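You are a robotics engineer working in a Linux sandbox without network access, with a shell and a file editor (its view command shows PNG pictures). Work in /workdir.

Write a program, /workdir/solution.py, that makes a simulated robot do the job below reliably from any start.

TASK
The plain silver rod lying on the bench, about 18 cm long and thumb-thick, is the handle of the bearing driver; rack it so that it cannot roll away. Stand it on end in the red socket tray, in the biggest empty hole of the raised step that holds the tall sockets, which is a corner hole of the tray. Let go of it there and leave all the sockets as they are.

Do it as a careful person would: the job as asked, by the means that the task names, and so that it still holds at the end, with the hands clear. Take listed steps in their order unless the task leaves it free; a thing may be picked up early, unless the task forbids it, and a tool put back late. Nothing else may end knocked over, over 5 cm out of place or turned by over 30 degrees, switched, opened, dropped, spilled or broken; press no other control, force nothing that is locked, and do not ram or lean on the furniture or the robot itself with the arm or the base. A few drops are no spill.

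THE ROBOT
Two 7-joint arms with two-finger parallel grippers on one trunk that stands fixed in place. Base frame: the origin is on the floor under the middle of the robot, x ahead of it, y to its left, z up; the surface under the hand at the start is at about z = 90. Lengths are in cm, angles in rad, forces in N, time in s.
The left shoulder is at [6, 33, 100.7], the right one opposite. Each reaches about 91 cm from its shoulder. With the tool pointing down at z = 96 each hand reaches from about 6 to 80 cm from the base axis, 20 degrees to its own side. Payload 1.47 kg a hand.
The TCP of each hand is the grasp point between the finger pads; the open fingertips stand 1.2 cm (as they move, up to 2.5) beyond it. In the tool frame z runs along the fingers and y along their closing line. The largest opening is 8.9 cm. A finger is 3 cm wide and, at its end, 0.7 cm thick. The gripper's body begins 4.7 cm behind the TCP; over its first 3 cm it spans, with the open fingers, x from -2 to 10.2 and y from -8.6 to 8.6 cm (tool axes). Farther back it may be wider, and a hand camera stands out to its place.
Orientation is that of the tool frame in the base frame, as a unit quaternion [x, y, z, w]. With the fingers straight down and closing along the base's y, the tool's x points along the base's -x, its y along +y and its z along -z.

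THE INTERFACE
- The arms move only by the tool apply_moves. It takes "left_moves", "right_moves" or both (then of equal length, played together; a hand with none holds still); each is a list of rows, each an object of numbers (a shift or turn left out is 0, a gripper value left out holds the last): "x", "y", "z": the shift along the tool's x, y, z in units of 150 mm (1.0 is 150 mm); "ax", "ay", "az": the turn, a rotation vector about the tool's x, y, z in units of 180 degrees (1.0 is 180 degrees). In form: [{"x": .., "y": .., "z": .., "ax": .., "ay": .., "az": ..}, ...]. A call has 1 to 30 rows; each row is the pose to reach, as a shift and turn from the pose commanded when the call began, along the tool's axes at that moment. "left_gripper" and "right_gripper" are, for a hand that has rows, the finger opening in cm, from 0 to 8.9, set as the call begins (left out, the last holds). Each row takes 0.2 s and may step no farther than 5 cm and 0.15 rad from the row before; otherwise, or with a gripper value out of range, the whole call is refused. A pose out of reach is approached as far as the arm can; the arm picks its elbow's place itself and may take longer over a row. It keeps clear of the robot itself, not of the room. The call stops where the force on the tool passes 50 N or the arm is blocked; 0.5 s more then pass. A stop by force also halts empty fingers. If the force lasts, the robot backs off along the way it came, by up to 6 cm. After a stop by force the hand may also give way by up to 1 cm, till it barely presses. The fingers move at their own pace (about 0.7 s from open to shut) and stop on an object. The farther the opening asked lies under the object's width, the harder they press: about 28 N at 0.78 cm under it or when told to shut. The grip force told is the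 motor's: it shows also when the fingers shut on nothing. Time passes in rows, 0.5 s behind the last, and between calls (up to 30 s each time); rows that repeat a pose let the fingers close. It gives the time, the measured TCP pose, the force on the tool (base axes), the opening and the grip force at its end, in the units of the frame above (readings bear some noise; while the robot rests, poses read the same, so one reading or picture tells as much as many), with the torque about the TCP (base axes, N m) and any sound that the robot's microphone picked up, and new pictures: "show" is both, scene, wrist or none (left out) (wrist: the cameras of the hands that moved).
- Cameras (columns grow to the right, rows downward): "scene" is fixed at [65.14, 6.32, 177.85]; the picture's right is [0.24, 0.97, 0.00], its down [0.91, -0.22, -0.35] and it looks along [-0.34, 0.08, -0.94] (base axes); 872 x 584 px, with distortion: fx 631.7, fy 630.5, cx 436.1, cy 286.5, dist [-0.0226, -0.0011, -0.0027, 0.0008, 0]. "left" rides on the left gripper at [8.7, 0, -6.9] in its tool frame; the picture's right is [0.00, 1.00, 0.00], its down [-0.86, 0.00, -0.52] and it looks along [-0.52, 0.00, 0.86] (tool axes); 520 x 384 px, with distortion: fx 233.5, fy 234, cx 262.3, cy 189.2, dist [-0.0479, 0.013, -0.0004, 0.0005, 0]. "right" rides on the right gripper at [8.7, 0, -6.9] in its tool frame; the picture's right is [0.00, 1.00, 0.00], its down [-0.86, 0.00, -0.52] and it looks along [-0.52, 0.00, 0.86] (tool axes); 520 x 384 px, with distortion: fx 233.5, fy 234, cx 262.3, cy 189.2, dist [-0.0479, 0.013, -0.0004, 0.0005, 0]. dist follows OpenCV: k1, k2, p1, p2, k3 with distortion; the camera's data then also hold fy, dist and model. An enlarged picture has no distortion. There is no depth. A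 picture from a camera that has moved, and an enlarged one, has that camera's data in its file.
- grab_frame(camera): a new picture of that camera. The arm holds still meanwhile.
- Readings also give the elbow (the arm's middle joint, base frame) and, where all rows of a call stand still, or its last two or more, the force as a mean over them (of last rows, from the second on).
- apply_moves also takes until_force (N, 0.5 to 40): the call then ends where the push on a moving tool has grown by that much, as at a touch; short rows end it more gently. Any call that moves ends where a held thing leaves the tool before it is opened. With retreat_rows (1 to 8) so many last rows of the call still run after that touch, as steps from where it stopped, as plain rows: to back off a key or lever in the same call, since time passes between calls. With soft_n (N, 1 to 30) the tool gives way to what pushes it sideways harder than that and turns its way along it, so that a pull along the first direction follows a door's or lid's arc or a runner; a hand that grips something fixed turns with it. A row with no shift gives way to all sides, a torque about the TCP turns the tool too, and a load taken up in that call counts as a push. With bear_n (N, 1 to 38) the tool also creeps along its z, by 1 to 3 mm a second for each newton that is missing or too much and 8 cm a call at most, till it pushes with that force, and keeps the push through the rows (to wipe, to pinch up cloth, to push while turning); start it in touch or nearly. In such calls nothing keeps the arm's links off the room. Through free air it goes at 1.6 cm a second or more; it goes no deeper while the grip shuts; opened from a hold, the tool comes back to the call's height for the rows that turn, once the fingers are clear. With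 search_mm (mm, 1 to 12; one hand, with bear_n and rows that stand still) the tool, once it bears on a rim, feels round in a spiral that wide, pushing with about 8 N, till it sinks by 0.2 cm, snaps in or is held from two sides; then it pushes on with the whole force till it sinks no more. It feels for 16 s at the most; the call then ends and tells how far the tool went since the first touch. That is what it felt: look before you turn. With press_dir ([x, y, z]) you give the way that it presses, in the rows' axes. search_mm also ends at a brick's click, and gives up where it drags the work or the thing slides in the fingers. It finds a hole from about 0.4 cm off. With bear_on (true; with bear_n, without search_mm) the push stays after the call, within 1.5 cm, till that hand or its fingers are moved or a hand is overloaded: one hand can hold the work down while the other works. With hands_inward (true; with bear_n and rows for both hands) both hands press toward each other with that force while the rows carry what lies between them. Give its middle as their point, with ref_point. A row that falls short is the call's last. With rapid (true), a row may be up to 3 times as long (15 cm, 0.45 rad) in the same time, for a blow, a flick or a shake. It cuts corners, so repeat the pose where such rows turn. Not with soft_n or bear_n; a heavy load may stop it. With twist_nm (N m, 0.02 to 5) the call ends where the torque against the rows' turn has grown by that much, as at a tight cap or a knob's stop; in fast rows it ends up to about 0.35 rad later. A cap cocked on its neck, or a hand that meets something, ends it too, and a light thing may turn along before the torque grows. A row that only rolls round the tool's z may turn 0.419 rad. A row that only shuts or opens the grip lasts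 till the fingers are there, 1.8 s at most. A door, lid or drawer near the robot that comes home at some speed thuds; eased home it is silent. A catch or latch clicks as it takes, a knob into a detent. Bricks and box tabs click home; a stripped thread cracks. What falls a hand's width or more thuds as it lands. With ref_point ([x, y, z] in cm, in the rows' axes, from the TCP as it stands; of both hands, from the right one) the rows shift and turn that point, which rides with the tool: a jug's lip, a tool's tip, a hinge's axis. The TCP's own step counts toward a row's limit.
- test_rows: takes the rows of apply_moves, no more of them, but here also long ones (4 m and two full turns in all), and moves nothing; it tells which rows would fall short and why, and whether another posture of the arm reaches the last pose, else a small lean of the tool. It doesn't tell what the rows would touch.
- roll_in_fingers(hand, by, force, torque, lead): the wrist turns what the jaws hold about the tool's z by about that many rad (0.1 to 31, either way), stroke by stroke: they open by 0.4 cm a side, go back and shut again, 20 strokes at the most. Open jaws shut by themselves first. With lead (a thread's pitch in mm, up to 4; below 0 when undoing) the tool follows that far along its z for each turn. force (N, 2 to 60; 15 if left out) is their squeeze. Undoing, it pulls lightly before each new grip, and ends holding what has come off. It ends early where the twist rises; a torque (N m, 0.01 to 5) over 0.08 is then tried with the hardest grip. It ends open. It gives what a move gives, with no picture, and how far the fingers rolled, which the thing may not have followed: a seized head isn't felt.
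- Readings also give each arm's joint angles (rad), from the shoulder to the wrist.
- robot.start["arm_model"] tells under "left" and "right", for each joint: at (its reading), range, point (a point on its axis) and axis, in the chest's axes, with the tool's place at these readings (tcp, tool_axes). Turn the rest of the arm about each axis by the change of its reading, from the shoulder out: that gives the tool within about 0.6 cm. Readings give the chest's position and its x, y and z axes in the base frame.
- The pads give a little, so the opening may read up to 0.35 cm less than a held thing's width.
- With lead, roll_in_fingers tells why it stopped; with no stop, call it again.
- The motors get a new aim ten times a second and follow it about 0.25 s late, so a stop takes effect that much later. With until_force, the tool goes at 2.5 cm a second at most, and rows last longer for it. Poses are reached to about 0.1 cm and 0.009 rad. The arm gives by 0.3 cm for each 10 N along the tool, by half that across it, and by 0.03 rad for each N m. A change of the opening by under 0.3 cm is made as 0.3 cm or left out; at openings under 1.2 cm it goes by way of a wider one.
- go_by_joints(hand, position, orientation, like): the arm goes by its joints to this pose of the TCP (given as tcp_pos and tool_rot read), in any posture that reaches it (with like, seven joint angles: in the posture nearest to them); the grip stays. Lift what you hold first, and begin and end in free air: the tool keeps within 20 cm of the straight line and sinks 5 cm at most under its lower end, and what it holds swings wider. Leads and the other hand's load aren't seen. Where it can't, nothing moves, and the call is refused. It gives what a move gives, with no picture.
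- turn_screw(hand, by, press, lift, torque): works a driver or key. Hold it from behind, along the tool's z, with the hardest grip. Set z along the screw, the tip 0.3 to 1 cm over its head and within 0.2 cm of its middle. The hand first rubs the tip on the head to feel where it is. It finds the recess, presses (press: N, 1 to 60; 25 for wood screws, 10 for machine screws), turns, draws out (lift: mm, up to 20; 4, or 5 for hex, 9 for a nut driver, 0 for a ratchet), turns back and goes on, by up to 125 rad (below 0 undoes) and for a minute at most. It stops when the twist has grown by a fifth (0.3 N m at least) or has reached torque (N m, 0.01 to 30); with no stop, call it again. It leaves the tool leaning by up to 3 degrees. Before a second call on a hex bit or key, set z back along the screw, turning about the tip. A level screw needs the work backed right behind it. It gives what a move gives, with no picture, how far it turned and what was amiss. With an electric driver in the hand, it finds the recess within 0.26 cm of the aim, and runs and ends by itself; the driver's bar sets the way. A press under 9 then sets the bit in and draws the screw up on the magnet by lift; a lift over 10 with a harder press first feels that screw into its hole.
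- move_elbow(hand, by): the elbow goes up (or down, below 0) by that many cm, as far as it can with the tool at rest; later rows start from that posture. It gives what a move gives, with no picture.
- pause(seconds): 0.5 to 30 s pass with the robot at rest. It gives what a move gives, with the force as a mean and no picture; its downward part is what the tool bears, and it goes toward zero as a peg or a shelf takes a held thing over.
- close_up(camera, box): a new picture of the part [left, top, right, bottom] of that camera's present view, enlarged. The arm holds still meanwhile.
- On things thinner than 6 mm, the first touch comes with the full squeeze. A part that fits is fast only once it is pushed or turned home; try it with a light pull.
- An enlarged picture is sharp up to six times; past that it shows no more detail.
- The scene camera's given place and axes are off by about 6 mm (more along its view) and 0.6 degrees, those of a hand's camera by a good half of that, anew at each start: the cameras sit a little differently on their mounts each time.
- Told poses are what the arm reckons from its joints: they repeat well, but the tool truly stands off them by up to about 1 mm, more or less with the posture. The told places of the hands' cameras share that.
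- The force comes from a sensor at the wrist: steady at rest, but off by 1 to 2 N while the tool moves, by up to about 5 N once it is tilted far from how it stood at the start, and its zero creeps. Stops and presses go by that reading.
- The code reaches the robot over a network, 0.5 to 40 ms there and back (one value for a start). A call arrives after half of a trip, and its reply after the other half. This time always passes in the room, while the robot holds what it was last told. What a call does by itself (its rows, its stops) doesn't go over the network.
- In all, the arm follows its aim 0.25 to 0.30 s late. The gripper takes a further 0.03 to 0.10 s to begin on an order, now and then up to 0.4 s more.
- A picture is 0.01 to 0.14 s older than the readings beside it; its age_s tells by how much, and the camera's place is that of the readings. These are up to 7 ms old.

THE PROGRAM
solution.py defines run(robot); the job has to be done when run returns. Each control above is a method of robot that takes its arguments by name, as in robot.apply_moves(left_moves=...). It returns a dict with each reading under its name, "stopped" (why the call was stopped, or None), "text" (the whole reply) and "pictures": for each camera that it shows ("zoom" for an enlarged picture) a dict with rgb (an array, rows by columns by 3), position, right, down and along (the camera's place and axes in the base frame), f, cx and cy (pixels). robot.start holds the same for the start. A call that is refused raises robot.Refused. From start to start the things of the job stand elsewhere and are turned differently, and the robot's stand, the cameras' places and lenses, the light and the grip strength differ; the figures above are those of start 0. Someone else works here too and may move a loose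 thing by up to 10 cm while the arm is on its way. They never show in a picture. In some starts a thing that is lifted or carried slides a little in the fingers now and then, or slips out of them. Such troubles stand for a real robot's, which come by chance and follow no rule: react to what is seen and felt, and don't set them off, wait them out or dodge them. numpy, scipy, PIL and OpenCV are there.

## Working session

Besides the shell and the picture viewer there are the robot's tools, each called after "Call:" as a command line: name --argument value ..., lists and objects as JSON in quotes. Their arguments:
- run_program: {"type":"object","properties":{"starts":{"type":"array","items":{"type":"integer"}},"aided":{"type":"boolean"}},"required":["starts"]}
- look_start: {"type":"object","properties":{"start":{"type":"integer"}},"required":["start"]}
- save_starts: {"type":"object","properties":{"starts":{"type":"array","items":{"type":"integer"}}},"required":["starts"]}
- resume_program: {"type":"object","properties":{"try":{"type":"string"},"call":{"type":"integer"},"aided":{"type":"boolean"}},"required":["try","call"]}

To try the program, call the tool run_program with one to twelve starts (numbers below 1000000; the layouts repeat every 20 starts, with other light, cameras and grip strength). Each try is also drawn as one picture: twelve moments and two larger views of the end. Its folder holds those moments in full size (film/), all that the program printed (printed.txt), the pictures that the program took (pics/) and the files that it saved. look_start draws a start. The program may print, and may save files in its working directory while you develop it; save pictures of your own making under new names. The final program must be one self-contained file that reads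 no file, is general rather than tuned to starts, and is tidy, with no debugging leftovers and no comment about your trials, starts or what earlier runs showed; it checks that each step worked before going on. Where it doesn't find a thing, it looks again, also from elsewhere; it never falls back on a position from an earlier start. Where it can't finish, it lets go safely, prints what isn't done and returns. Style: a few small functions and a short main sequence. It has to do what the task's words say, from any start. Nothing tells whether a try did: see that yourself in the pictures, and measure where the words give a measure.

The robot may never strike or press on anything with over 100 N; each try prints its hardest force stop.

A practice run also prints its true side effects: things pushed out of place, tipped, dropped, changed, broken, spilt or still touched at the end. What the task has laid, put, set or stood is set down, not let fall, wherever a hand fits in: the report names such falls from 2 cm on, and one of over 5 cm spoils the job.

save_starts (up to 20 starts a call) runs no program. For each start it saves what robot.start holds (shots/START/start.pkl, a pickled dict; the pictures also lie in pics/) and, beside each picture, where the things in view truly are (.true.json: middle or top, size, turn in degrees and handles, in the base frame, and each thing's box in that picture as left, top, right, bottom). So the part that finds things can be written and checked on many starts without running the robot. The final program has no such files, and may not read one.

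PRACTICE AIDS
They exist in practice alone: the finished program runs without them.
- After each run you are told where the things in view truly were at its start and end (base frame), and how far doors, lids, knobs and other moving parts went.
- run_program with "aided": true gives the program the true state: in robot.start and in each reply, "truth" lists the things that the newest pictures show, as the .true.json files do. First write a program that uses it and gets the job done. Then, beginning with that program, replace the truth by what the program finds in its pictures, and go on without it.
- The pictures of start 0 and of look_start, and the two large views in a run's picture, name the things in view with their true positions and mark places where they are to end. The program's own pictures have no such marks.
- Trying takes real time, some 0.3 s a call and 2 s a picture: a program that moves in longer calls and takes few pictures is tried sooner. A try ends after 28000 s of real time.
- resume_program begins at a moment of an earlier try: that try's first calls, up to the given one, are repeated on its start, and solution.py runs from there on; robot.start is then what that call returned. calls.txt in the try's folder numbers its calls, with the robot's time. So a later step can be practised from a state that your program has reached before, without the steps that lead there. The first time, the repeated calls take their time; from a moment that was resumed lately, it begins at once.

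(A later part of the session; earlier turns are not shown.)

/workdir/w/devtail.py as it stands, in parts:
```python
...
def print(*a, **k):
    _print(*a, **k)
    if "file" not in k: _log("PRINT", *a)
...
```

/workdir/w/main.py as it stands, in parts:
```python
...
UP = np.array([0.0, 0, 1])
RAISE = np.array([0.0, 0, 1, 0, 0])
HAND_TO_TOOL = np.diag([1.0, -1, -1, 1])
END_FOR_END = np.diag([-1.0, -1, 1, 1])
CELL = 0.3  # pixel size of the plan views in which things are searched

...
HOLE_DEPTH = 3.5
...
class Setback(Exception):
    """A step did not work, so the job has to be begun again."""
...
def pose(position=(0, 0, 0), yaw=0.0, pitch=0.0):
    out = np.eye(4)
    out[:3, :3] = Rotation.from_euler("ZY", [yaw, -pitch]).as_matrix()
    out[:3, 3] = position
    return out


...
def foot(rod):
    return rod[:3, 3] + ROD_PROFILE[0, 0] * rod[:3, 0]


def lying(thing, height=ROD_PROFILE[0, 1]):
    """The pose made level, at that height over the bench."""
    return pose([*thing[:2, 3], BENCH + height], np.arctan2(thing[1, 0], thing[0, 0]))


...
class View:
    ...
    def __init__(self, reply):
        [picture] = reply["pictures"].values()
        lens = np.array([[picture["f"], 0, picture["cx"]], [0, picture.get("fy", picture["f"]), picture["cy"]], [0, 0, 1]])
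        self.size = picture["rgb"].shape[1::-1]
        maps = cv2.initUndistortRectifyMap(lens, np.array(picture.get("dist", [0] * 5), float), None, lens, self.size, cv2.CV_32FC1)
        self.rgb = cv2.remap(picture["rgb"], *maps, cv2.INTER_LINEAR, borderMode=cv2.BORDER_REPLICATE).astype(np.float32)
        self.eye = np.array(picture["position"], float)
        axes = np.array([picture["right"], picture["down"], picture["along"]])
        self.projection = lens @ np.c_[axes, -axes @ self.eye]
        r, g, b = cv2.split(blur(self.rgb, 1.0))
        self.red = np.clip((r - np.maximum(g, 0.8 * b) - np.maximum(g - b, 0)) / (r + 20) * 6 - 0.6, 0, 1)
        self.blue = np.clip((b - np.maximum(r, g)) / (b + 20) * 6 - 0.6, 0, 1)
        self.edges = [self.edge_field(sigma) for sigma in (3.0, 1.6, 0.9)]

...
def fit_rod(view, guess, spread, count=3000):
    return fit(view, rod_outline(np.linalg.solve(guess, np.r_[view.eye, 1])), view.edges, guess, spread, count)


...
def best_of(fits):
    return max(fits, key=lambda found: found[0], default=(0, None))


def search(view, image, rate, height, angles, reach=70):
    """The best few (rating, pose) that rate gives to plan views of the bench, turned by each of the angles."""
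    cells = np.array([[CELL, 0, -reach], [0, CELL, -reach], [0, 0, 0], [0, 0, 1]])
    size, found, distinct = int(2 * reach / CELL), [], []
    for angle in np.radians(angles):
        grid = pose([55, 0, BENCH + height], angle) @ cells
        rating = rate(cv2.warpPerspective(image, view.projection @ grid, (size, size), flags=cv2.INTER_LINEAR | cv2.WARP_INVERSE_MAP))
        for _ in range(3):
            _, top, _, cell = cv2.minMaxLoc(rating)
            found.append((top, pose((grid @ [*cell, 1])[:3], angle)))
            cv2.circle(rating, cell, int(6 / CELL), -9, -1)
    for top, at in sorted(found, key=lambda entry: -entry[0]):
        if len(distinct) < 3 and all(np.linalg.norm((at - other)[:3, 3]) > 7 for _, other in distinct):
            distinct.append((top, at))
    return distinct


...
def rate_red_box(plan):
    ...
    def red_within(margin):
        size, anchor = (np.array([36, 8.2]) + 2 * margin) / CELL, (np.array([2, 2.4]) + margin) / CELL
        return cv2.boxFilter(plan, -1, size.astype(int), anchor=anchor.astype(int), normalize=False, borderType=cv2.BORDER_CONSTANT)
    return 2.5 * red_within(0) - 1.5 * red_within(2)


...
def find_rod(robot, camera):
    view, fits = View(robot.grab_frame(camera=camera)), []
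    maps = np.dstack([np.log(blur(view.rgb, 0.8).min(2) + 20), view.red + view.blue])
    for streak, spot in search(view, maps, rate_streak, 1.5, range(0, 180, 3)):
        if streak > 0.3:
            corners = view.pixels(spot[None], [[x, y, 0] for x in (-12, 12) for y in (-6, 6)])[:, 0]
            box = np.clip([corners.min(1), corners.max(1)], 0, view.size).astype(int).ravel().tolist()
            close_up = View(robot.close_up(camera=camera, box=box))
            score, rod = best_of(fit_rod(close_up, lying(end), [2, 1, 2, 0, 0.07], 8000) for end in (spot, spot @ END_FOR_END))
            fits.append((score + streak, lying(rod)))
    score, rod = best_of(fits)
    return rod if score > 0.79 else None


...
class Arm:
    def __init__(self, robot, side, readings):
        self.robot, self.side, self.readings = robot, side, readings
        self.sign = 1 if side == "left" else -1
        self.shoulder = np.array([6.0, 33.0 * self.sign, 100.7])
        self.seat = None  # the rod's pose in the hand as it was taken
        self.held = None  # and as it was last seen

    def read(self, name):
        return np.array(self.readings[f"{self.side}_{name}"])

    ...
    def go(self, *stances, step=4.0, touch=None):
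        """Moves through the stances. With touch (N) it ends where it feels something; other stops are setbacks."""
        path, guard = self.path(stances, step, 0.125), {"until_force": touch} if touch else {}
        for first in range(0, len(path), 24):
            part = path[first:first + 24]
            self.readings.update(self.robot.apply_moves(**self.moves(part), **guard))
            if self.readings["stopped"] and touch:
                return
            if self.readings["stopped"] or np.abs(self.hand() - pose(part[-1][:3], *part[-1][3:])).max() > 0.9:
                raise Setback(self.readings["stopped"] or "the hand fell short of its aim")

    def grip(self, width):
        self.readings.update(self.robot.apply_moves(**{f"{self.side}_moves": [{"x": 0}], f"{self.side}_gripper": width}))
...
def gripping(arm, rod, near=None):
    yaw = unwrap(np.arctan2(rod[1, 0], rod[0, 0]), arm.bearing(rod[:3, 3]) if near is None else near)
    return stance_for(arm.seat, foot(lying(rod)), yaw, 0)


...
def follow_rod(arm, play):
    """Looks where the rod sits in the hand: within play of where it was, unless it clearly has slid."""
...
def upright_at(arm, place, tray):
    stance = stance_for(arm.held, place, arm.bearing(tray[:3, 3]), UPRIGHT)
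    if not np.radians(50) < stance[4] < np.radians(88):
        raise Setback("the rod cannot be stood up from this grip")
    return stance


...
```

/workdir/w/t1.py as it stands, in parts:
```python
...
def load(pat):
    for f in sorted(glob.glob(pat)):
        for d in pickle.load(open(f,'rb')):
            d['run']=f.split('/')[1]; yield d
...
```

```bash
cd /workdir && python - <<'E'
import json,glob,numpy as np
out=[]
for s in range(20):
    f=glob.glob(f'shots/{s}/pics/*scene*.true.json')[0]; T=json.load(open(f)); T=T if isinstance(T,list) else T.get('things',T)
    for t in T:
        if 'handle' in t['name']:
            c=t.get('centre') or t.get('middle'); out.append(round(min(np.hypot(c[0]-6,c[1]-y) for y in(33,-33))))
print(out)
E
awk 'length>125{print FILENAME":"NR": "length}' w/main.py; wc -l w/main.py; python -m pyflakes w/main.py 2>&1 | head; sed -n '/^# -* the job/,$p' w/main.py
```

```text
[41, 55, 44, 53, 56, 48, 53, 51, 42, 52, 42, 48, 44, 49, 40, 50, 29, 44, 40, 54]
w/main.py:88: 132
w/main.py:184: 134
w/main.py:209: 132
w/main.py:228: 127
w/main.py:385: 129
525 w/main.py
python3.13: No module named pyflakes
# ---------------------------------------------------------------- the job

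def locate(robot, arms, find, name):
    """Looks for a thing with the scene camera and, failing that, with each hand's camera from above."""
    found = find(robot, "scene")
    for arm in arms:
        if found is None:
            arm.go(np.array([45, 18 * arm.sign, 122, 0, 0.7]))
            found = find(robot, arm.side)
            arm.park()
    if found is None:
        raise Setback(f"the {name} is not to be seen")
    return found


def lookout(arm, tray):
    """Where the upright rod's foot waits, clear of the tray, so that the camera sees the hole past the fingers."""
    yaw = arm.bearing(tray[:3, 3])
    aside = heading(yaw + np.pi / 2)
    return tray[:3, 3] + UP - 10 * heading(yaw) - 9.5 * np.sign(aside @ tray[:3, 0]) * aside


def tipping(arm, held, tray):
    """Stances that tip the rod upright, its foot low over the free bench off the tray's end."""
    yaw = arm.bearing(tray[:3, 3])
    places = np.linspace((tray @ [-14, 14, 0, 1])[:3] - 10 * heading(yaw), lookout(arm, tray) - 8 * tray[:3, 0], 5)
    return [stance_for(held, place, yaw, rise) for place, rise in zip(places, np.radians([15, 34, 53, 72, 90]))]


def fetching(grip, goal):
    """Stances that lift the rod and bring it to goal; it is swung round only there, where there is room."""
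    return grip + 4 * RAISE, np.r_[goal[:3], np.clip(grip[3], goal[3] - 2.6, goal[3] + 2.6), goal[4]], goal


def gripping(arm, rod, near=None):
    yaw = unwrap(np.arctan2(rod[1, 0], rod[0, 0]), arm.bearing(rod[:3, 3]) if near is None else near)
    return stance_for(arm.seat, foot(lying(rod)), yaw, 0)


def overlooking(arm, grip):
    """Stances that bring the hand down to where its camera has the whole rod in view."""
    over = grip + [0, 0, 8, 0, 0.3]
    return arm.drawn_back(over, 8), over


def choose_arm(arms, rod, tray):
    """The arm for the best grip in reach. A hand that leans toward the spigot stays off the bench once it is tipped."""
    nearest_first = sorted(arms, key=lambda arm: np.linalg.norm(arm.shoulder - rod[:3, 3]))
    for spare, lean, arm in product((2, 0), np.radians([15, 7, -5, -20]), nearest_first):
        arm.seat = np.linalg.inv(pose([1.0, 0, 1.75], pitch=-lean))
        grip = gripping(arm, rod)
        beyond = grip + np.r_[4 * UP + spare * heading(arm.bearing(grip)), 0, 0]
        if arm.reaches(*overlooking(arm, grip), beyond, grip, *fetching(grip, tipping(arm, arm.seat, tray)[0])):
            return arm
    raise Setback("the rod is out of reach")


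def close_in(arm, rod):
    """Brings the open fingers just over the rod; gives the grip's stance if the rod is there, spigot ahead."""
    grip = gripping(arm, rod)
    arm.go(*overlooking(arm, grip))
    _, rod = fit_rod(arm.look(), rod, [3, 3, 0.7, 0, 0.12], 12000)
    arm.go(gripping(arm, rod, grip[3]) + 3.5 * RAISE)
    view = arm.look()
    (score, rod), (reverse, _) = (fit_rod(view, lying(end), [1.5, 1, 0.9, 0.02, 0.06], 6000) for end in (rod, rod @ END_FOR_END))
    return gripping(arm, rod, grip[3]) if score > max(0.44, reverse) else None


def follow_rod(arm, play):
    """Looks where the rod sits in the hand: within play of where it was, unless it clearly has slid."""
    if not arm.holds():
        raise Setback("the rod is not in the hand")
    view, seat = arm.look(), arm.hand() @ arm.seat
    score, rod = fit_rod(view, arm.rod(), play * np.array([1, 0.3, 0.8, 0.08, 0.012]))
    other, moved = best_of(fit_rod(view, seat @ pose([-slide, 0, 0]), [1.2, 0.15, 0.8 + 0.3 * abs(slide), 0.35, 0.006])
                           for slide in range(-2, 9, 2))
    arm.held = np.linalg.solve(arm.hand(), moved if other > score + 0.08 else rod)
    return view


def check_seat(arm):
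    if np.linalg.norm(foot(arm.held) - foot(arm.seat)) > 2:
        raise Setback("the rod sits badly in the fingers")


def pick(arms, rod, tray):
    """Takes the rod by its middle, with the spigot on the camera's side; gives the arm that holds it."""
    for guess in (rod, rod @ END_FOR_END):
        arm = choose_arm(arms, guess, tray)
        grip = close_in(arm, guess)
        if grip is not None:
            break
        arm.park()
    else:
        raise Setback("the rod is no longer where it was seen")
    arm.go(grip, step=0.5, touch=6)
    if arm.stance()[2] > grip[2] + 0.6:
        raise Setback("something is under the fingers")
    arm.grip(0)
    _, rod = fit_rod(arm.look(), arm.hand() @ arm.seat, [1.3, 0.9, 0.9, 0.05, 0.012], 8000)
    arm.seat = arm.held = np.linalg.solve(arm.hand(), rod)
    follow_rod(arm, 0.5)
    check_seat(arm)
    return arm


def upright_at(arm, place, tray):
    stance = stance_for(arm.held, place, arm.bearing(tray[:3, 3]), UPRIGHT)
    if not np.radians(50) < stance[4] < np.radians(88):
        raise Setback("the rod cannot be stood up from this grip")
    return stance


def bring_upright(arm, tray):
    way = tipping(arm, arm.held, tray)
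    arm.go(*fetching(arm.stance(), way[0]), step=2)
    arm.go(*way[1:], upright_at(arm, lookout(arm, tray), tray), step=2)


def lift_foot(arm, tray):
    """The stance straight above the present one in which the foot clears the tray's raised step."""
    return arm.stance() + max(tray[2, 3] + 1 - foot(arm.rod())[2], 0) * RAISE


def lower_into_hole(arm, tray):
    """Feels the way over the hole, corrects by sight and lowers the rod; tells whether it stands on the hole's floor."""
    arm.go(upright_at(arm, tray[:3, 3] + UP, tray), step=0.95, touch=4)
    _, tray = fit_tray(follow_rod(arm, 0.15), tray, [0.5, 0.5, 0.4, 0.01, 0.015], 2000)
    if foot(arm.rod())[2] > tray[2, 3] + 0.2:
        above = upright_at(arm, tray[:3, 3] + UP, tray)
        arm.go(above, above - 5.5 * RAISE, step=0.5, touch=5)
        follow_rod(arm, 0.15)
    rod = np.linalg.solve(tray, arm.rod())
    x, y, z = foot(rod)
    return np.hypot(x, y) < 1.2 and abs(z + HOLE_DEPTH) < 0.9 and rod[2, 0] > np.cos(0.1)


def insert(arm, tray):
    """Measures rod and hole in one picture, so that the camera's own error drops out, and puts the rod in."""
    for _ in range(6):
        view = follow_rod(arm, 0.5)
        check_seat(arm)
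        score, tray = best_of([fit_tray(view, tray, [3.2, 3.2, 0.8, 0.02, 0.06]),
                               fit_tray(view, tray, [11, 11, 0.8, 0.02, 0.5], 20000)])
        if score < 0.25:
            raise Setback("the hand's camera does not show the tray")
        if np.linalg.norm(foot(arm.rod()) - lookout(arm, tray)) < 2 and lower_into_hole(arm, tray):
            return
        arm.go(lift_foot(arm, tray), upright_at(arm, lookout(arm, tray), tray), step=2)
    raise Setback("the rod does not go into the hole")


def lay_down(arm, tray):
    """Lays the rod on the free spot beside the tray, if the hand still has it."""
    with suppress(Setback):
        follow_rod(arm, 0.5)
        way = tipping(arm, arm.held, tray)
        level = stance_for(arm.held, foot(pose(way[0][:3], *way[0][3:]) @ arm.held), way[0][3], 0.06)
        arm.go(lift_foot(arm, tray), *[stance for stance in way[::-1] if stance[4] < arm.stance()[4] + 0.3], level, step=2)
    if arm.holds():
        arm.go(arm.stance() - 12 * RAISE, step=1, touch=6)


def release(arm):
    """Opens the hand, draws it back and checks that the rod stays standing."""
    rod, here = arm.rod(), arm.stance()
    arm.grip(OPEN)
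    arm.go(here + np.r_[4 * UP - 9 * heading(here[3]), 0, 0], step=2)
    if fit_rod(arm.look(), rod, [0.6, 0.8, 0.8, 0.1, 0.08], 6000)[0] < 0.36:
        raise Setback("the rod is not seen standing in the hole")


def rack_rod(robot, arms):
    tray = locate(robot, arms, find_tray, "red tray")
    rod = locate(robot, arms, find_rod, "rod")
    arm = pick(arms, rod, tray)
    try:
        bring_upright(arm, tray)
        insert(arm, tray)
    except (Setback, robot.Refused):
        lay_down(arm, tray)
        raise
    release(arm)


def clear_hands(robot, arms):
    for arm in sorted(arms, key=lambda arm: arm.stance()[2]):
        with suppress(Setback, robot.Refused):
            arm.park()


def run(robot):
    readings = dict(robot.start)
    arms = [Arm(robot, side, readings) for side in ("left", "right")]
    clear_hands(robot, arms)
    for _ in range(ATTEMPTS):
        try:
            rack_rod(robot, arms)
            print("Done: the rod stands in the corner hole of the red tray.")
            return
        except (Setback, robot.Refused) as reason:
            print(f"Setback: {reason}.")
        finally:
            clear_hands(robot, arms)
    print("Not done: the rod has not been stood in the red tray.")
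```

```bash
cd /workdir && python - <<'E'
s=open('w/main.py').read()
def rep(a,b):
    global s
    assert s.count(a)==1,a
    s=s.replace(a,b)
rep('''    if foot(arm.rod())[2] > tray[2, 3] + 0.2:
        above = upright_at(arm, tray[:3, 3] + UP, tray)
        arm.go(above, above - 5.5 * RAISE, step=0.5, touch=5)
        follow_rod(arm, 0.15)
    rod = np.linalg.solve(tray, arm.rod())
    x, y, z = foot(rod)
    return np.hypot(x, y) < 1.2 and abs(z + HOLE_DEPTH) < 0.9 and rod[2, 0] > np.cos(0.1)
''','''    if foot(arm.rod())[2] < tray[2, 3] + 0.2:
        return False
    above = upright_at(arm, tray[:3, 3] + UP, tray)
    touched = arm.go(above, above - 6.5 * RAISE, step=0.5, touch=5)
    follow_rod(arm, 0.15)
    rod = np.linalg.solve(tray, arm.rod())
    x, y, z = foot(rod)
    return touched and np.hypot(x, y) < 1.2 and abs(z + HOLE_DEPTH) < 0.9 and rod[2, 0] > np.cos(0.1)
''')
rep('''        """Moves through the stances. With touch (N) it ends where it feels something; other stops are setbacks."""''',
    '''        """Moves through the stances. With touch (N) it stops at a contact and tells so; other stops are setbacks."""''')
rep('''            if self.readings["stopped"] and touch:
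                return
''','''            if self.readings["stopped"] and touch:
                return True
''')
rep('''                raise Setback(self.readings["stopped"] or "the hand fell short of its aim")
''','''                raise Setback(self.readings["stopped"] or "the hand fell short of its aim")
        return False
''')
rep('''        lens = np.array([[picture["f"], 0, picture["cx"]], [0, picture.get("fy", picture["f"]), picture["cy"]], [0, 0, 1]])
''','''        fx, fy, distortion = picture["f"], picture.get("fy", picture["f"]), picture.get("dist", [0] * 5)
        lens = np.array([[fx, 0, picture["cx"]], [0, fy, picture["cy"]], [0, 0, 1]])
''')
rep('np.array(picture.get("dist", [0] * 5), float)','np.array(distortion, float)')
rep('''        rating = rate(cv2.warpPerspective(image, view.projection @ grid, (size, size), flags=cv2.INTER_LINEAR | cv2.WARP_INVERSE_MAP))
''','''        plan = cv2.warpPerspective(image, view.projection @ grid, (size, size), flags=cv2.INTER_LINEAR | cv2.WARP_INVERSE_MAP)
        rating = rate(plan)
''')
rep('''        return cv2.boxFilter(plan, -1, size.astype(int), anchor=anchor.astype(int), normalize=False, borderType=cv2.BORDER_CONSTANT)
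''','''        return cv2.boxFilter(plan, -1, size.astype(int), anchor=anchor.astype(int), normalize=False,
                             borderType=cv2.BORDER_CONSTANT)
''')
rep('''            score, rod = best_of(fit_rod(close_up, lying(end), [2, 1, 2, 0, 0.07], 8000) for end in (spot, spot @ END_FOR_END))
''','''            score, rod = best_of(fit_rod(close_up, lying(way), [2, 1, 2, 0, 0.07], 8000) for way in both_ways(spot))
''')
rep('''    (score, rod), (reverse, _) = (fit_rod(view, lying(end), [1.5, 1, 0.9, 0.02, 0.06], 6000) for end in (rod, rod @ END_FOR_END))
''','''    (score, rod), (reverse, _) = (fit_rod(view, lying(way), [1.5, 1, 0.9, 0.02, 0.06], 6000) for way in both_ways(rod))
''')
rep("for guess in (rod, rod @ END_FOR_END):","for guess in both_ways(rod):")
rep("END_FOR_END = np.diag([-1.0, -1, 1, 1])\n","")
rep('''def lying(thing,''','''def both_ways(rod):
    return rod, rod @ pose(yaw=np.pi)


def lying(thing,''')
rep('''        self.shoulder = np.array([6.0, 33.0 * self.sign, 100.7])
''','''        self.shoulder = np.array([6.0, 33.0 * self.sign, 100.7])
''')
rep('''def gripping(arm, rod, near=None):
''','''def gripping(arm, rod, near=None):
    """The stance that has the lying rod in the hand's seat, wound as little as may be from the yaw near."""
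''')
rep('''def upright_at(arm, place, tray):
''','''def upright_at(arm, place, tray):
    """The stance that holds the rod upright with its foot at place."""
''')
open('w/main.py','w').write(s)
E
awk 'length>125{print FILENAME":"NR": "length}' w/main.py; cp w/main.py solution.py; python -c "import solution"; sed -n 1,45p solution.py
```

```text
w/main.py:188: 126
"""Stands the silver driver handle on end in the big corner hole of the red socket tray.

Lengths are in cm, and a pose is a 4x4 matrix in the base frame.
Rod frame: origin in its middle, x toward the thin spigot. The flat end is its foot.
Tray frame: origin in the mouth of the goal hole, x along the raised step, y toward the low step.
Hand frame: origin at the TCP, x toward the camera's side, z back along the fingers.
A stance is a hand's [x, y, z, yaw, pitch]; at pitch 0 the fingers point straight down.
"""
from contextlib import suppress
from itertools import product

import cv2
import numpy as np
from scipy.spatial.transform import Rotation

BENCH = 90.0
OPEN = 5.5
ATTEMPTS = 20
UPRIGHT = np.pi / 2
UP = np.array([0.0, 0, 1])
RAISE = np.array([0.0, 0, 1, 0, 0])
HAND_TO_TOOL = np.diag([1.0, -1, -1, 1])
CELL = 0.3  # pixel size of the plan views in which things are searched

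ROD_PROFILE = np.array([[-9.2, 1.19], [5.5, 1.19], [7.34, 0.845], [7.34, 0.47], [9.2, 0.47]])  # x, radius
TRAY_HEIGHT = 3.8
HOLE_DEPTH = 3.5
TRAY_HOLES = np.array([  # the empty ones: x, y, z, radius
    [0, 0, 0, 1.82], [3.82, 0, 0, 1.76], [7.48, -0.05, 0, 1.64], [10.8, -0.2, 0, 1.42],
    [-0.99, 3.87, -2.15, 0.88], [20.75, 3.46, -2.2, 1.48], [24.2, 3.27, -2.2, 1.7],
    [27.98, 3.19, -2.2, 1.79], [31.99, 2.94, -2.2, 1.87]])
TRAY_EDGES = np.array([
    [[-1.5, -2.42, 0], [11, -2.42, 0]], [[-2.06, -2, 0], [-2.06, 2, 0]],
    [[-2.08, 2.8, -2.25], [-2.08, 5.2, -2.25]], [[-1.5, 5.8, -3.35], [33, 5.8, -3.35]],
    [[34.1, 1, -2.3], [34.1, 5, -2.3]]])


class Setback(Exception):
    """A step did not work, so the job has to be begun again."""


# ---------------------------------------------------------------- geometry

def pose(position=(0, 0, 0), yaw=0.0, pitch=0.0):
    out = np.eye(4)
```

Call:
run_program --starts '[100,101,102,103,104,105,106,107,108,109]'

```text
start 100: the program ran to its end; ended at 88 s after 56 calls; force stops 0; side effects: none; picture: runs/021_start100/film.png
truly, at the start (base frame, cm): driver handle middle [35.1, 4.8, 91.2], turned -106.0 degrees; red tray back row 1 hole top [62.7, 12.3, 90.4], turned -105.0 degrees; short socket middle [59.9, 16.4, 91.7], turned -131.0 degrees; short socket middle [60.4, 18.4, 91.7], turned -107.0 degrees; short socket middle [59.3, 14.4, 91.7], turned -111.0 degrees; short socket middle [61.0, 20.5, 91.7], turned -139.0 degrees; short socket middle [61.8, 22.6, 91.8], turned -35.0 degrees; short socket middle [62.5, 25.0, 91.8], turned -109.0 degrees; short socket middle [63.3, 27.6, 91.8], turned -105.0 degrees; small drive adapter middle [68.7, 5.5, 91.7], turned -64.0 degrees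; short socket middle [64.1, 30.4, 91.8], turned -103.0 degrees; large drive adapter middle [69.3, 7.5, 92.2], turned -62.0 degrees; deep socket middle [66.9, 25.8, 93.5], turned -85.0 degrees; socket tray middle [65.4, 28.2, 91.9], turned -105.0 degrees; deep socket middle [67.8, 28.5, 93.5], turned -113.0 degrees; red peak pointer middle [49.8, -46.7, 94.6], turned to 0.0 degrees (shut 0.0, open 62.0)
truly, at the end (base frame, cm): driver handle middle [62.8, 12.2, 99.6], turned -37.0 degrees; tester hex middle [45.3, -48.9, 95.0], turned to 0.0 degrees (shut 0.0, open 60.0); red peak pointer middle [49.8, -46.7, 94.6], turned to 0.0 degrees (shut 0.0, open 62.0)
truly, parts that move: red peak pointer turns from 0 (shut) to 62 (open) degrees: 0 at the start, 0 to 0 on the way, 0 at the end; tester hex turns from 0 (shut) to 60 (open) degrees: 0 at the start, 0 to 0 on the way, 0 at the end
Setback: the rod is no longer where it was seen.
Done: the rod stands in the corner hole of the red tray.

start 101: the program ran to its end; ended at 63 s after 35 calls; force stops 0; side effects: none; picture: runs/021_start101/film.png
truly, at the start (base frame, cm): driver handle middle [53.0, 3.6, 91.2], turned 105.0 degrees; red tray back row 1 hole top [72.7, 2.3, 90.4], turned -105.0 degrees; short socket middle [70.4, 8.4, 91.7], turned -107.0 degrees; short socket middle [71.0, 10.5, 91.7], turned -139.0 degrees; short socket middle [69.9, 6.4, 91.7], turned -131.0 degrees; short socket middle [69.3, 4.4, 91.7], turned -111.0 degrees; short socket middle [71.8, 12.6, 91.8], turned -35.0 degrees; short socket middle [72.5, 15.0, 91.8], turned -109.0 degrees; short socket middle [73.3, 17.6, 91.8], turned -105.0 degrees
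truly, at the end (base frame, cm): driver handle middle [72.8, 2.3, 99.6], turned -15.0 degrees; red tray back row 1 hole top [72.7, 2.3, 90.4], turned -105.0 degrees; tester hex middle [55.3, -58.8, 95.0], turned to 0.0 degrees (shut 0.0, open 60.0); red peak pointer middle [59.8, -56.7, 94.6], turned to 0.0 degrees (shut 0.0, open 62.0)
truly, parts that move: tester hex turns from 0 (shut) to 60 (open) degrees: 0 at the start, 0 to 0 on the way, 0 at the end; red peak pointer turns from 0 (shut) to 62 (open) degrees: 0 at the start, 0 to 0 on the way, 0 at the end
Done: the rod stands in the corner hole of the red tray.

start 102: the program ran to its end; ended at 67 s after 38 calls; force stops 0; side effects: none; picture: runs/021_start102/film.png
truly, at the start (base frame, cm): driver handle middle [48.1, -19.7, 91.2], turned 115.0 degrees; red tray back row 1 hole top [67.7, 2.3, 90.4], turned -105.0 degrees; short socket middle [64.3, 4.4, 91.7], turned -111.0 degrees; short socket middle [64.9, 6.4, 91.7], turned -131.0 degrees; short socket middle [65.4, 8.4, 91.7], turned -107.0 degrees; short socket middle [66.0, 10.5, 91.7], turned -139.0 degrees; short socket middle [66.8, 12.6, 91.8], turned -35.0 degrees; short socket middle [67.5, 15.0, 91.8], turned -109.0 degrees; short socket middle [68.3, 17.6, 91.8], turned -105.0 degrees; short socket middle [69.1, 20.4, 91.8], turned -103.0 degrees; deep socket middle [71.9, 15.8, 93.5], turned -85.0 degrees; socket tray middle [70.4, 18.2, 91.9], turned -105.0 degrees; deep socket middle [72.8, 18.5, 93.5], turned -113.0 degrees; deep socket middle [73.7, 21.2, 93.5], turned -83.0 degrees
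truly, at the end (base frame, cm): driver handle middle [67.8, 2.3, 99.6], turned -53.0 degrees; red tray back row 1 hole top [67.7, 2.3, 90.4], turned -105.0 degrees; tester hex middle [50.2, -58.9, 95.0], turned to 0.0 degrees (shut 0.0, open 60.0); red peak pointer middle [54.8, -56.7, 94.6], turned to 0.0 degrees (shut 0.0, open 62.0)
truly, parts that move: tester hex turns from 0 (shut) to 60 (open) degrees: 0 at the start, 0 to 0 on the way, 0 at the end; red peak pointer turns from 0 (shut) to 62 (open) degrees: 0 at the start, 0 to 0 on the way, 0 at the end
Done: the rod stands in the corner hole of the red tray.

start 103: the program ran to its end; ended at 88 s after 52 calls; force stops 0; side effects: none; picture: runs/021_start103/film.png
truly, at the start (base frame, cm): driver handle middle [53.4, 9.4, 91.2], turned 124.0 degrees; red tray back row 1 hole top [67.7, 7.3, 90.4], turned -105.0 degrees; short socket middle [64.9, 11.4, 91.7], turned -131.0 degrees; short socket middle [65.4, 13.4, 91.7], turned -107.0 degrees; short socket middle [64.3, 9.4, 91.7], turned -111.0 degrees; short socket middle [66.0, 15.5, 91.7], turned -139.0 degrees; short socket middle [66.8, 17.6, 91.8], turned -35.0 degrees; short socket middle [67.5, 20.0, 91.8], turned -109.0 degrees; short socket middle [68.3, 22.6, 91.8], turned -105.0 degrees; short socket middle [69.1, 25.4, 91.8], turned -103.0 degrees; deep socket middle [71.9, 20.8, 93.5], turned -85.0 degrees; socket tray middle [70.4, 23.2, 91.9], turned -105.0 degrees; deep socket middle [72.8, 23.5, 93.5], turned -113.0 degrees; deep socket middle [73.7, 26.2, 93.5], turned -83.0 degrees
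truly, at the end (base frame, cm): driver handle middle [67.7, 7.2, 99.6], turned -17.0 degrees; red tray back row 1 hole top [67.7, 7.3, 90.4], turned -105.0 degrees
truly, parts that move: tester hex turns from 0 (shut) to 60 (open) degrees: 0 at the start, 0 to 0 on the way, 0 at the end; red peak pointer turns from 0 (shut) to 62 (open) degrees: 0 at the start, 0 to 0 on the way, 0 at the end
Setback: the rod is no longer where it was seen.
Done: the rod stands in the corner hole of the red tray.

start 104: the program ran to its end; ended at 68 s after 37 calls; force stops 0; side effects: none; picture: runs/021_start104/film.png
truly, at the start (base frame, cm): driver handle middle [61.6, -38.0, 91.2], turned 124.0 degrees; red tray back row 1 hole top [72.7, 2.3, 90.4], turned -105.0 degrees; short socket middle [69.3, 4.4, 91.7], turned -111.0 degrees; short socket middle [69.9, 6.4, 91.7], turned -131.0 degrees; short socket middle [70.4, 8.4, 91.7], turned -107.0 degrees; short socket middle [71.0, 10.5, 91.7], turned -139.0 degrees; short socket middle [71.8, 12.6, 91.8], turned -35.0 degrees
truly, at the end (base frame, cm): driver handle middle [72.6, 2.3, 99.6], turned -56.0 degrees; red tray back row 1 hole top [72.7, 2.3, 90.4], turned -105.0 degrees; tester hex middle [55.3, -58.8, 95.0], turned to 0.0 degrees (shut 0.0, open 60.0); red peak pointer middle [59.8, -56.7, 94.6], turned to 0.0 degrees (shut 0.0, open 62.0)
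truly, parts that move: tester hex turns from 0 (shut) to 60 (open) degrees: 0 at the start, 0 to 0 on the way, 0 at the end; red peak pointer turns from 0 (shut) to 62 (open) degrees: 0 at the start, 0 to 0 on the way, 0 at the end; parts scale tare button slides from 0 (shut) to 2 (open) mm: -0 at the start, -0 to -0 on the way, -0 at the end
Done: the rod stands in the corner hole of the red tray.

start 105: the program ran to its end; ended at 408 s after 360 calls; force stops 0; side effects: none; picture: runs/021_start105/film.png
truly, at the start (base frame, cm): driver handle middle [45.1, -4.5, 91.2], turned -87.0 degrees; red tray back row 1 hole top [67.7, 12.3, 90.4], turned -105.0 degrees; short socket middle [64.3, 14.4, 91.7], turned -111.0 degrees; short socket middle [64.9, 16.4, 91.7], turned -131.0 degrees; short socket middle [65.4, 18.4, 91.7], turned -107.0 degrees; short socket middle [66.0, 20.5, 91.7], turned -139.0 degrees; short socket middle [66.8, 22.6, 91.8], turned -35.0 degrees; short socket middle [67.5, 25.0, 91.8], turned -109.0 degrees; short socket middle [68.3, 27.6, 91.8], turned -105.0 degrees; short socket middle [69.1, 30.4, 91.8], turned -103.0 degrees; small drive adapter middle [73.7, 5.5, 91.7], turned -64.0 degrees; deep socket middle [71.9, 25.8, 93.5], turned -85.0 degrees; socket tray middle [70.4, 28.2, 91.9], turned -105.0 degrees; large drive adapter middle [74.3, 7.6, 92.2], turned -62.0 degrees; red peak pointer middle [54.8, -46.7, 94.6], turned to 0.0 degrees (shut 0.0, open 62.0)
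truly, at the end (base frame, cm): driver handle middle [68.5, 6.1, 91.7], turned 53.0 degrees; red tray back row 1 hole top [67.7, 12.3, 90.4], turned -105.0 degrees; tester hex middle [50.3, -48.8, 95.0], turned to 0.0 degrees (shut 0.0, open 60.0); red peak pointer middle [54.8, -46.7, 94.6], turned to 0.0 degrees (shut 0.0, open 62.0)
truly, parts that move: red peak pointer turns from 0 (shut) to 62 (open) degrees: 0 at the start, 0 to 0 on the way, 0 at the end; tester hex turns from 0 (shut) to 60 (open) degrees: 0 at the start, 0 to 0 on the way, 0 at the end
Setback: stopped in row 6 (right hand): the held thing left the tool; the commanded pose is now the measured one.
Setback: the rod is not in the hand.
Setback: something is under the fingers.
Setback: something is under the fingers.
Setback: something is under the fingers.
Setback: something is under the fingers.
Setback: something is under the fingers.
Setback: something is under the fingers.
Setback: something is under the fingers.
Setback: something is under the fingers.
Setback: something is under the fingers.
Setback: something is under the fingers.
Setback: something is under the fingers.
Setback: something is under the fingers.
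Setback: something is under the fingers.
Setback: something is under the fingers.
Setback: something is under the fingers.
Setback: the rod is no longer where it was seen.
Setback: the rod is no longer where it was seen.
Setback: something is under the fingers.
Not done: the rod has not been stood in the red tray.

start 106: the program ran to its end; ended at 61 s after 34 calls; force stops 0; side effects: none; picture: runs/021_start106/film.png
truly, at the start (base frame, cm): driver handle middle [56.1, -14.4, 91.2], turned 67.0 degrees; red tray back row 1 hole top [72.7, 2.3, 90.4], turned -105.0 degrees; short socket middle [69.3, 4.4, 91.7], turned -111.0 degrees
truly, at the end (base frame, cm): driver handle middle [72.8, 2.4, 99.6], turned -17.0 degrees; red tray back row 1 hole top [72.7, 2.3, 90.4], turned -105.0 degrees; tester hex middle [55.2, -58.9, 95.0], turned to 0.0 degrees (shut 0.0, open 60.0); red peak pointer middle [59.8, -56.7, 94.6], turned to 0.0 degrees (shut 0.0, open 62.0)
truly, parts that move: tester hex turns from 0 (shut) to 60 (open) degrees: 0 at the start, 0 to 0 on the way, 0 at the end; red peak pointer turns from 0 (shut) to 62 (open) degrees: 0 at the start, 0 to 0 on the way, 0 at the end
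Done: the rod stands in the corner hole of the red tray.

start 107: the program ran to its end; ended at 87 s after 53 calls; force stops 0; side effects: none; picture: runs/021_start107/film.png
truly, at the start (base frame, cm): driver handle middle [49.5, 6.8, 91.2], turned 39.0 degrees; red tray back row 1 hole top [67.7, 7.3, 90.4], turned -105.0 degrees; short socket middle [64.9, 11.4, 91.7], turned -131.0 degrees; short socket middle [64.3, 9.4, 91.7], turned -111.0 degrees; short socket middle [65.4, 13.4, 91.7], turned -107.0 degrees; short socket middle [66.0, 15.5, 91.7], turned -139.0 degrees; short socket middle [66.8, 17.6, 91.8], turned -35.0 degrees; short socket middle [67.5, 20.0, 91.8], turned -109.0 degrees; short socket middle [68.3, 22.6, 91.8], turned -105.0 degrees; short socket middle [69.1, 25.4, 91.8], turned -103.0 degrees; deep socket middle [71.9, 20.8, 93.5], turned -85.0 degrees; socket tray middle [70.4, 23.2, 91.9], turned -105.0 degrees; deep socket middle [72.8, 23.5, 93.5], turned -113.0 degrees; deep socket middle [73.7, 26.2, 93.5], turned -83.0 degrees; small drive adapter middle [73.7, 0.5, 91.7], turned -64.0 degrees
truly, at the end (base frame, cm): driver handle middle [67.8, 7.2, 99.6], turned 5.0 degrees; red tray back row 1 hole top [67.7, 7.3, 90.4], turned -105.0 degrees
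truly, parts that move: tester hex turns from 0 (shut) to 60 (open) degrees: 0 at the start, 0 to 0 on the way, 0 at the end; red peak pointer turns from 0 (shut) to 62 (open) degrees: 0 at the start, 0 to 0 on the way, 0 at the end
Setback: the rod is no longer where it was seen.
Done: the rod stands in the corner hole of the red tray.

start 108: the program ran to its end; ended at 60 s after 35 calls; force stops 0; side effects: none; picture: runs/021_start108/film.png
truly, at the start (base frame, cm): driver handle middle [36.0, 3.7, 91.2], turned 4.0 degrees; red tray back row 1 hole top [62.7, 7.3, 90.4], turned -105.0 degrees; short socket middle [63.3, 22.6, 91.8], turned -105.0 degrees; short socket middle [62.5, 20.0, 91.8], turned -109.0 degrees; short socket middle [64.1, 25.4, 91.8], turned -103.0 degrees; short socket middle [61.8, 17.6, 91.8], turned -35.0 degrees; short socket middle [61.0, 15.5, 91.7], turned -139.0 degrees; short socket middle [60.4, 13.4, 91.7], turned -107.0 degrees; socket tray middle [65.4, 23.2, 91.9], turned -105.0 degrees; deep socket middle [66.9, 20.8, 93.5], turned -85.0 degrees; deep socket middle [67.8, 23.5, 93.5], turned -113.0 degrees; deep socket middle [68.6, 26.2, 93.5], turned -83.0 degrees; short socket middle [59.9, 11.4, 91.7], turned -131.0 degrees; deep socket middle [69.4, 28.6, 93.5], turned 65.0 degrees; short socket middle [59.3, 9.4, 91.7], turned -111.0 degrees; deep socket middle [70.2, 30.8, 93.5], turned 25.0 degrees
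truly, at the end (base frame, cm): driver handle middle [62.8, 7.5, 99.6], turned -18.0 degrees; red tray back row 1 hole top [62.7, 7.3, 90.4], turned -105.0 degrees; tester hex middle [45.3, -53.8, 95.0], turned to 0.0 degrees (shut 0.0, open 60.0); red peak pointer middle [49.8, -51.7, 94.6], turned to 0.0 degrees (shut 0.0, open 62.0)
truly, parts that move: tester hex turns from 0 (shut) to 60 (open) degrees: 0 at the start, 0 to 0 on the way, 0 at the end; red peak pointer turns from 0 (shut) to 62 (open) degrees: 0 at the start, 0 to 0 on the way, 0 at the end
Done: the rod stands in the corner hole of the red tray.

start 109: the program ran to its end; ended at 59 s after 35 calls; force stops 0; side effects: none; picture: runs/021_start109/film.png
truly, at the start (base frame, cm): driver handle middle [57.8, -27.2, 91.2], turned 18.0 degrees; red tray back row 1 hole top [67.7, 2.3, 90.4], turned -105.0 degrees; tester hex middle [50.2, -58.9, 95.0], turned to 0.0 degrees (shut 0.0, open 60.0); short socket middle [64.3, 4.4, 91.7], turned -111.0 degrees; short socket middle [64.9, 6.4, 91.7], turned -131.0 degrees; short socket middle [65.4, 8.4, 91.7], turned -107.0 degrees; short socket middle [66.0, 10.5, 91.7], turned -139.0 degrees; red peak pointer middle [54.8, -56.7, 94.6], turned to 0.0 degrees (shut 0.0, open 62.0); short socket middle [66.8, 12.6, 91.8], turned -35.0 degrees; short socket middle [67.5, 15.0, 91.8], turned -109.0 degrees; vice jaw middle [36.0, -96.0, 97.0], slid to 0.0 (shut 0.0, open 8.0); vice screw bar middle [29.0, -96.0, 94.6], turned to 0.0 degrees (shut 0.0, open 200.0); short socket middle [68.3, 17.6, 91.8], turned -105.0 degrees; deep socket middle [71.9, 15.8, 93.5], turned -85.0 degrees; short socket middle [69.1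, 20.4, 91.8], turned -103.0 degrees; socket tray middle [70.4, 18.2, 91.9], turned -105.0 degrees
truly, at the end (base frame, cm): driver handle middle [67.7, 2.3, 99.6], turned -10.0 degrees; red tray back row 1 hole top [67.7, 2.3, 90.4], turned -105.0 degrees; tester hex middle [50.2, -58.9, 95.0], turned to 0.0 degrees (shut 0.0, open 60.0); red peak pointer middle [54.8, -56.7, 94.6], turned to 0.0 degrees (shut 0.0, open 62.0)
truly, parts that move: tester hex turns from 0 (shut) to 60 (open) degrees: 0 at the start, 0 to 0 on the way, 0 at the end; red peak pointer turns from 0 (shut) to 62 (open) degrees: 0 at the start, 0 to 0 on the way, 0 at the end; vice jaw slides from 0 (shut) to 80 (open) mm: 0 at the start, 0 to 0 on the way, 0 at the end; vice screw bar turns from 0 (shut) to 200 (open) degrees: 0 at the start, 0 to 0 on the way, 0 at the end
Done: the rod stands in the corner hole of the red tray.
```

View /workdir/runs/021_start105/film.png

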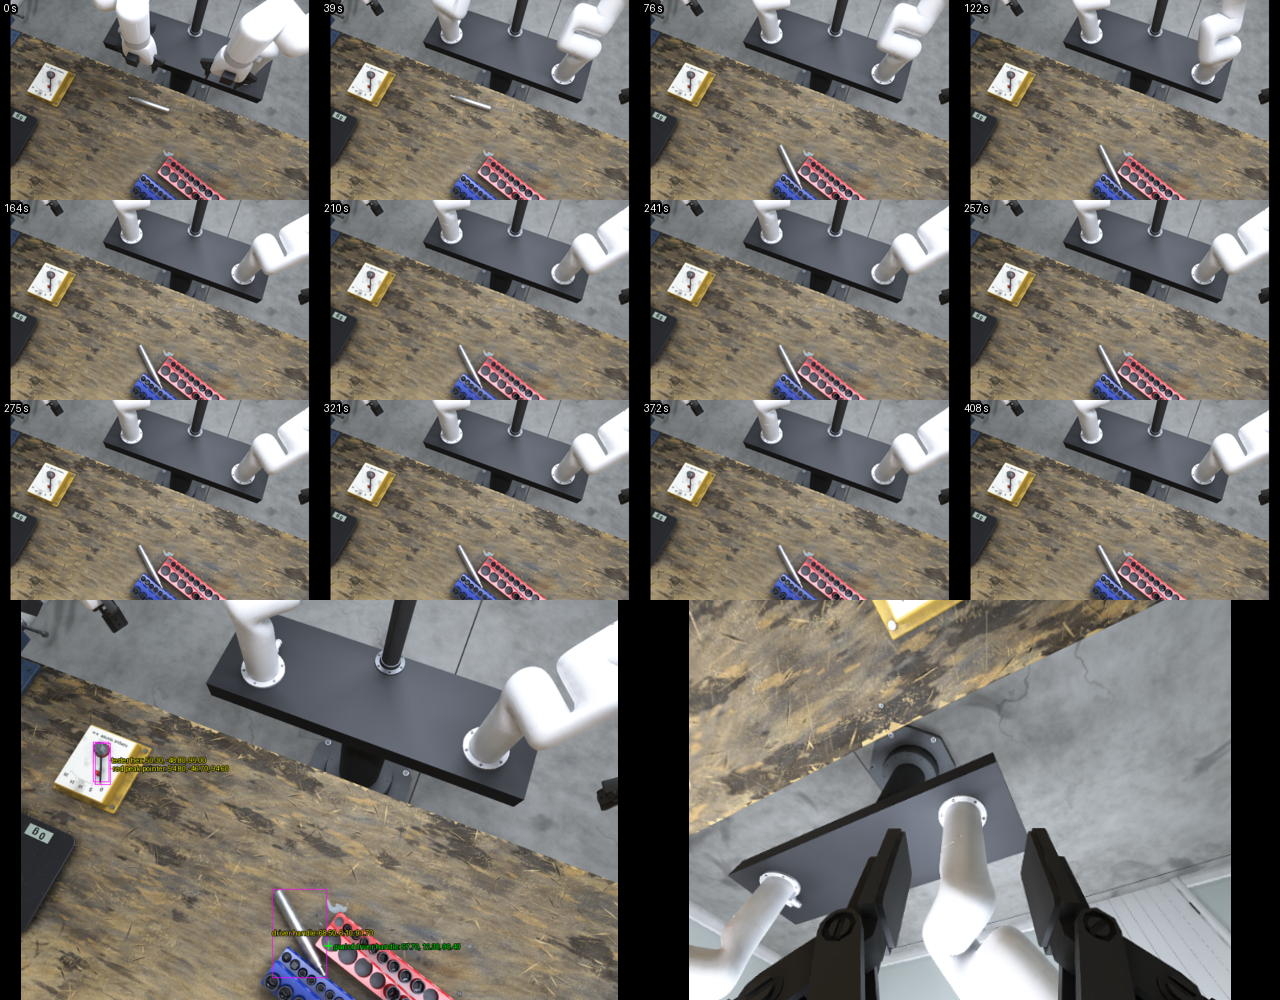

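```bash
cd /workdir && sed -n '18,62p' runs/021_start105/calls.txt | tr '\n' ';'; ls runs/021_start105/pics | grep png | head -30 | tr '\n' ' '; cat w/main.py w/devtail.py | sed 's/^ATTEMPTS = 20/ATTEMPTS = 3/' > solution.py
```

```text
18 30.5 s pause;19 30.5 s grab_frame;20 32.4 s apply_moves;21 33.4 s pause;22 34.4 s pause;23 35.6 s apply_moves;24 39.3 s apply_moves;25 39.3 s grab_frame;26 41.3 s grab_frame;27 42.2 s close_up;28 42.6 s test_rows;29 46.6 s apply_moves;30 46.6 s grab_frame;31 47.9 s apply_moves;32 47.9 s grab_frame;33 51.1 s apply_moves;34 52.2 s apply_moves;35 52.2 s grab_frame;36 53.4 s pause;37 53.4 s grab_frame;38 59.1 s apply_moves;39 60.0 s apply_moves;40 64.1 s apply_moves;41 65.1 s pause;42 66.1 s pause;43 67.1 s pause;44 68.3 s apply_moves;45 74.1 s apply_moves;46 74.1 s grab_frame;47 75.8 s grab_frame;48 76.7 s close_up;49 77.1 s test_rows;50 77.1 s test_rows;51 77.1 s test_rows;52 77.1 s test_rows;53 77.1 s test_rows;54 81.0 s apply_moves;55 81.0 s grab_frame;56 82.5 s apply_moves;57 82.5 s grab_frame;58 84.0 s apply_moves;59 84.8 s apply_moves;60 89.6 s apply_moves;61 89.6 s grab_frame;62 91.5 s grab_frame;000_left.png 000_right.png 000_scene.png 009_scene.png 010_scene.png 011_zoom.png 014_right.png 017_right.png 020_right.png 022_right.png 030_scene.png 031_scene.png 032_zoom.png 036_right.png 038_right.png 042_right.png 044_right.png 056_scene.png 057_scene.png 058_zoom.png 066_left.png 068_left.png 073_scene.png 074_scene.png 075_zoom.png 083_left.png 085_left.png 090_scene.png 091_scene.png 092_zoom.png 
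```

Call:
run_program --starts '[105]' --aided true

```text
start 105: the program ran to its end; ended at 86 s after 59 calls; force stops 0; side effects: none; picture: runs/022_start105/film.png
truly, at the start (base frame, cm): driver handle middle [45.1, -4.5, 91.2], turned -87.0 degrees; red tray back row 1 hole top [67.7, 12.3, 90.4], turned -105.0 degrees; short socket middle [64.3, 14.4, 91.7], turned -111.0 degrees; short socket middle [64.9, 16.4, 91.7], turned -131.0 degrees; short socket middle [65.4, 18.4, 91.7], turned -107.0 degrees; short socket middle [66.0, 20.5, 91.7], turned -139.0 degrees; short socket middle [66.8, 22.6, 91.8], turned -35.0 degrees; short socket middle [67.5, 25.0, 91.8], turned -109.0 degrees; short socket middle [68.3, 27.6, 91.8], turned -105.0 degrees; short socket middle [69.1, 30.4, 91.8], turned -103.0 degrees; small drive adapter middle [73.7, 5.5, 91.7], turned -64.0 degrees; deep socket middle [71.9, 25.8, 93.5], turned -85.0 degrees; socket tray middle [70.4, 28.2, 91.9], turned -105.0 degrees; large drive adapter middle [74.3, 7.6, 92.2], turned -62.0 degrees; red peak pointer middle [54.8, -46.7, 94.6], turned to 0.0 degrees (shut 0.0, open 62.0)
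truly, at the end (base frame, cm): driver handle middle [44.7, -7.4, 91.2], turned -64.0 degrees; red tray back row 1 hole top [67.7, 12.3, 90.4], turned -105.0 degrees; tester hex middle [50.3, -48.8, 95.0], turned to 0.0 degrees (shut 0.0, open 60.0); red peak pointer middle [54.8, -46.7, 94.6], turned to 0.0 degrees (shut 0.0, open 62.0)
truly, parts that move: red peak pointer turns from 0 (shut) to 62 (open) degrees: 0 at the start, 0 to 0 on the way, 0 at the end; tester hex turns from 0 (shut) to 60 (open) degrees: 0 at the start, 0 to 0 on the way, 0 at the end
Setback: the rod is no longer where it was seen.
Setback: stopped in row 6 (right hand): the held thing left the tool; the commanded pose is now the measured one.
Setback: stopped in row 6 (right hand): the held thing left the tool; the commanded pose is now the measured one.
Not done: the rod has not been stood in the red tray.
```

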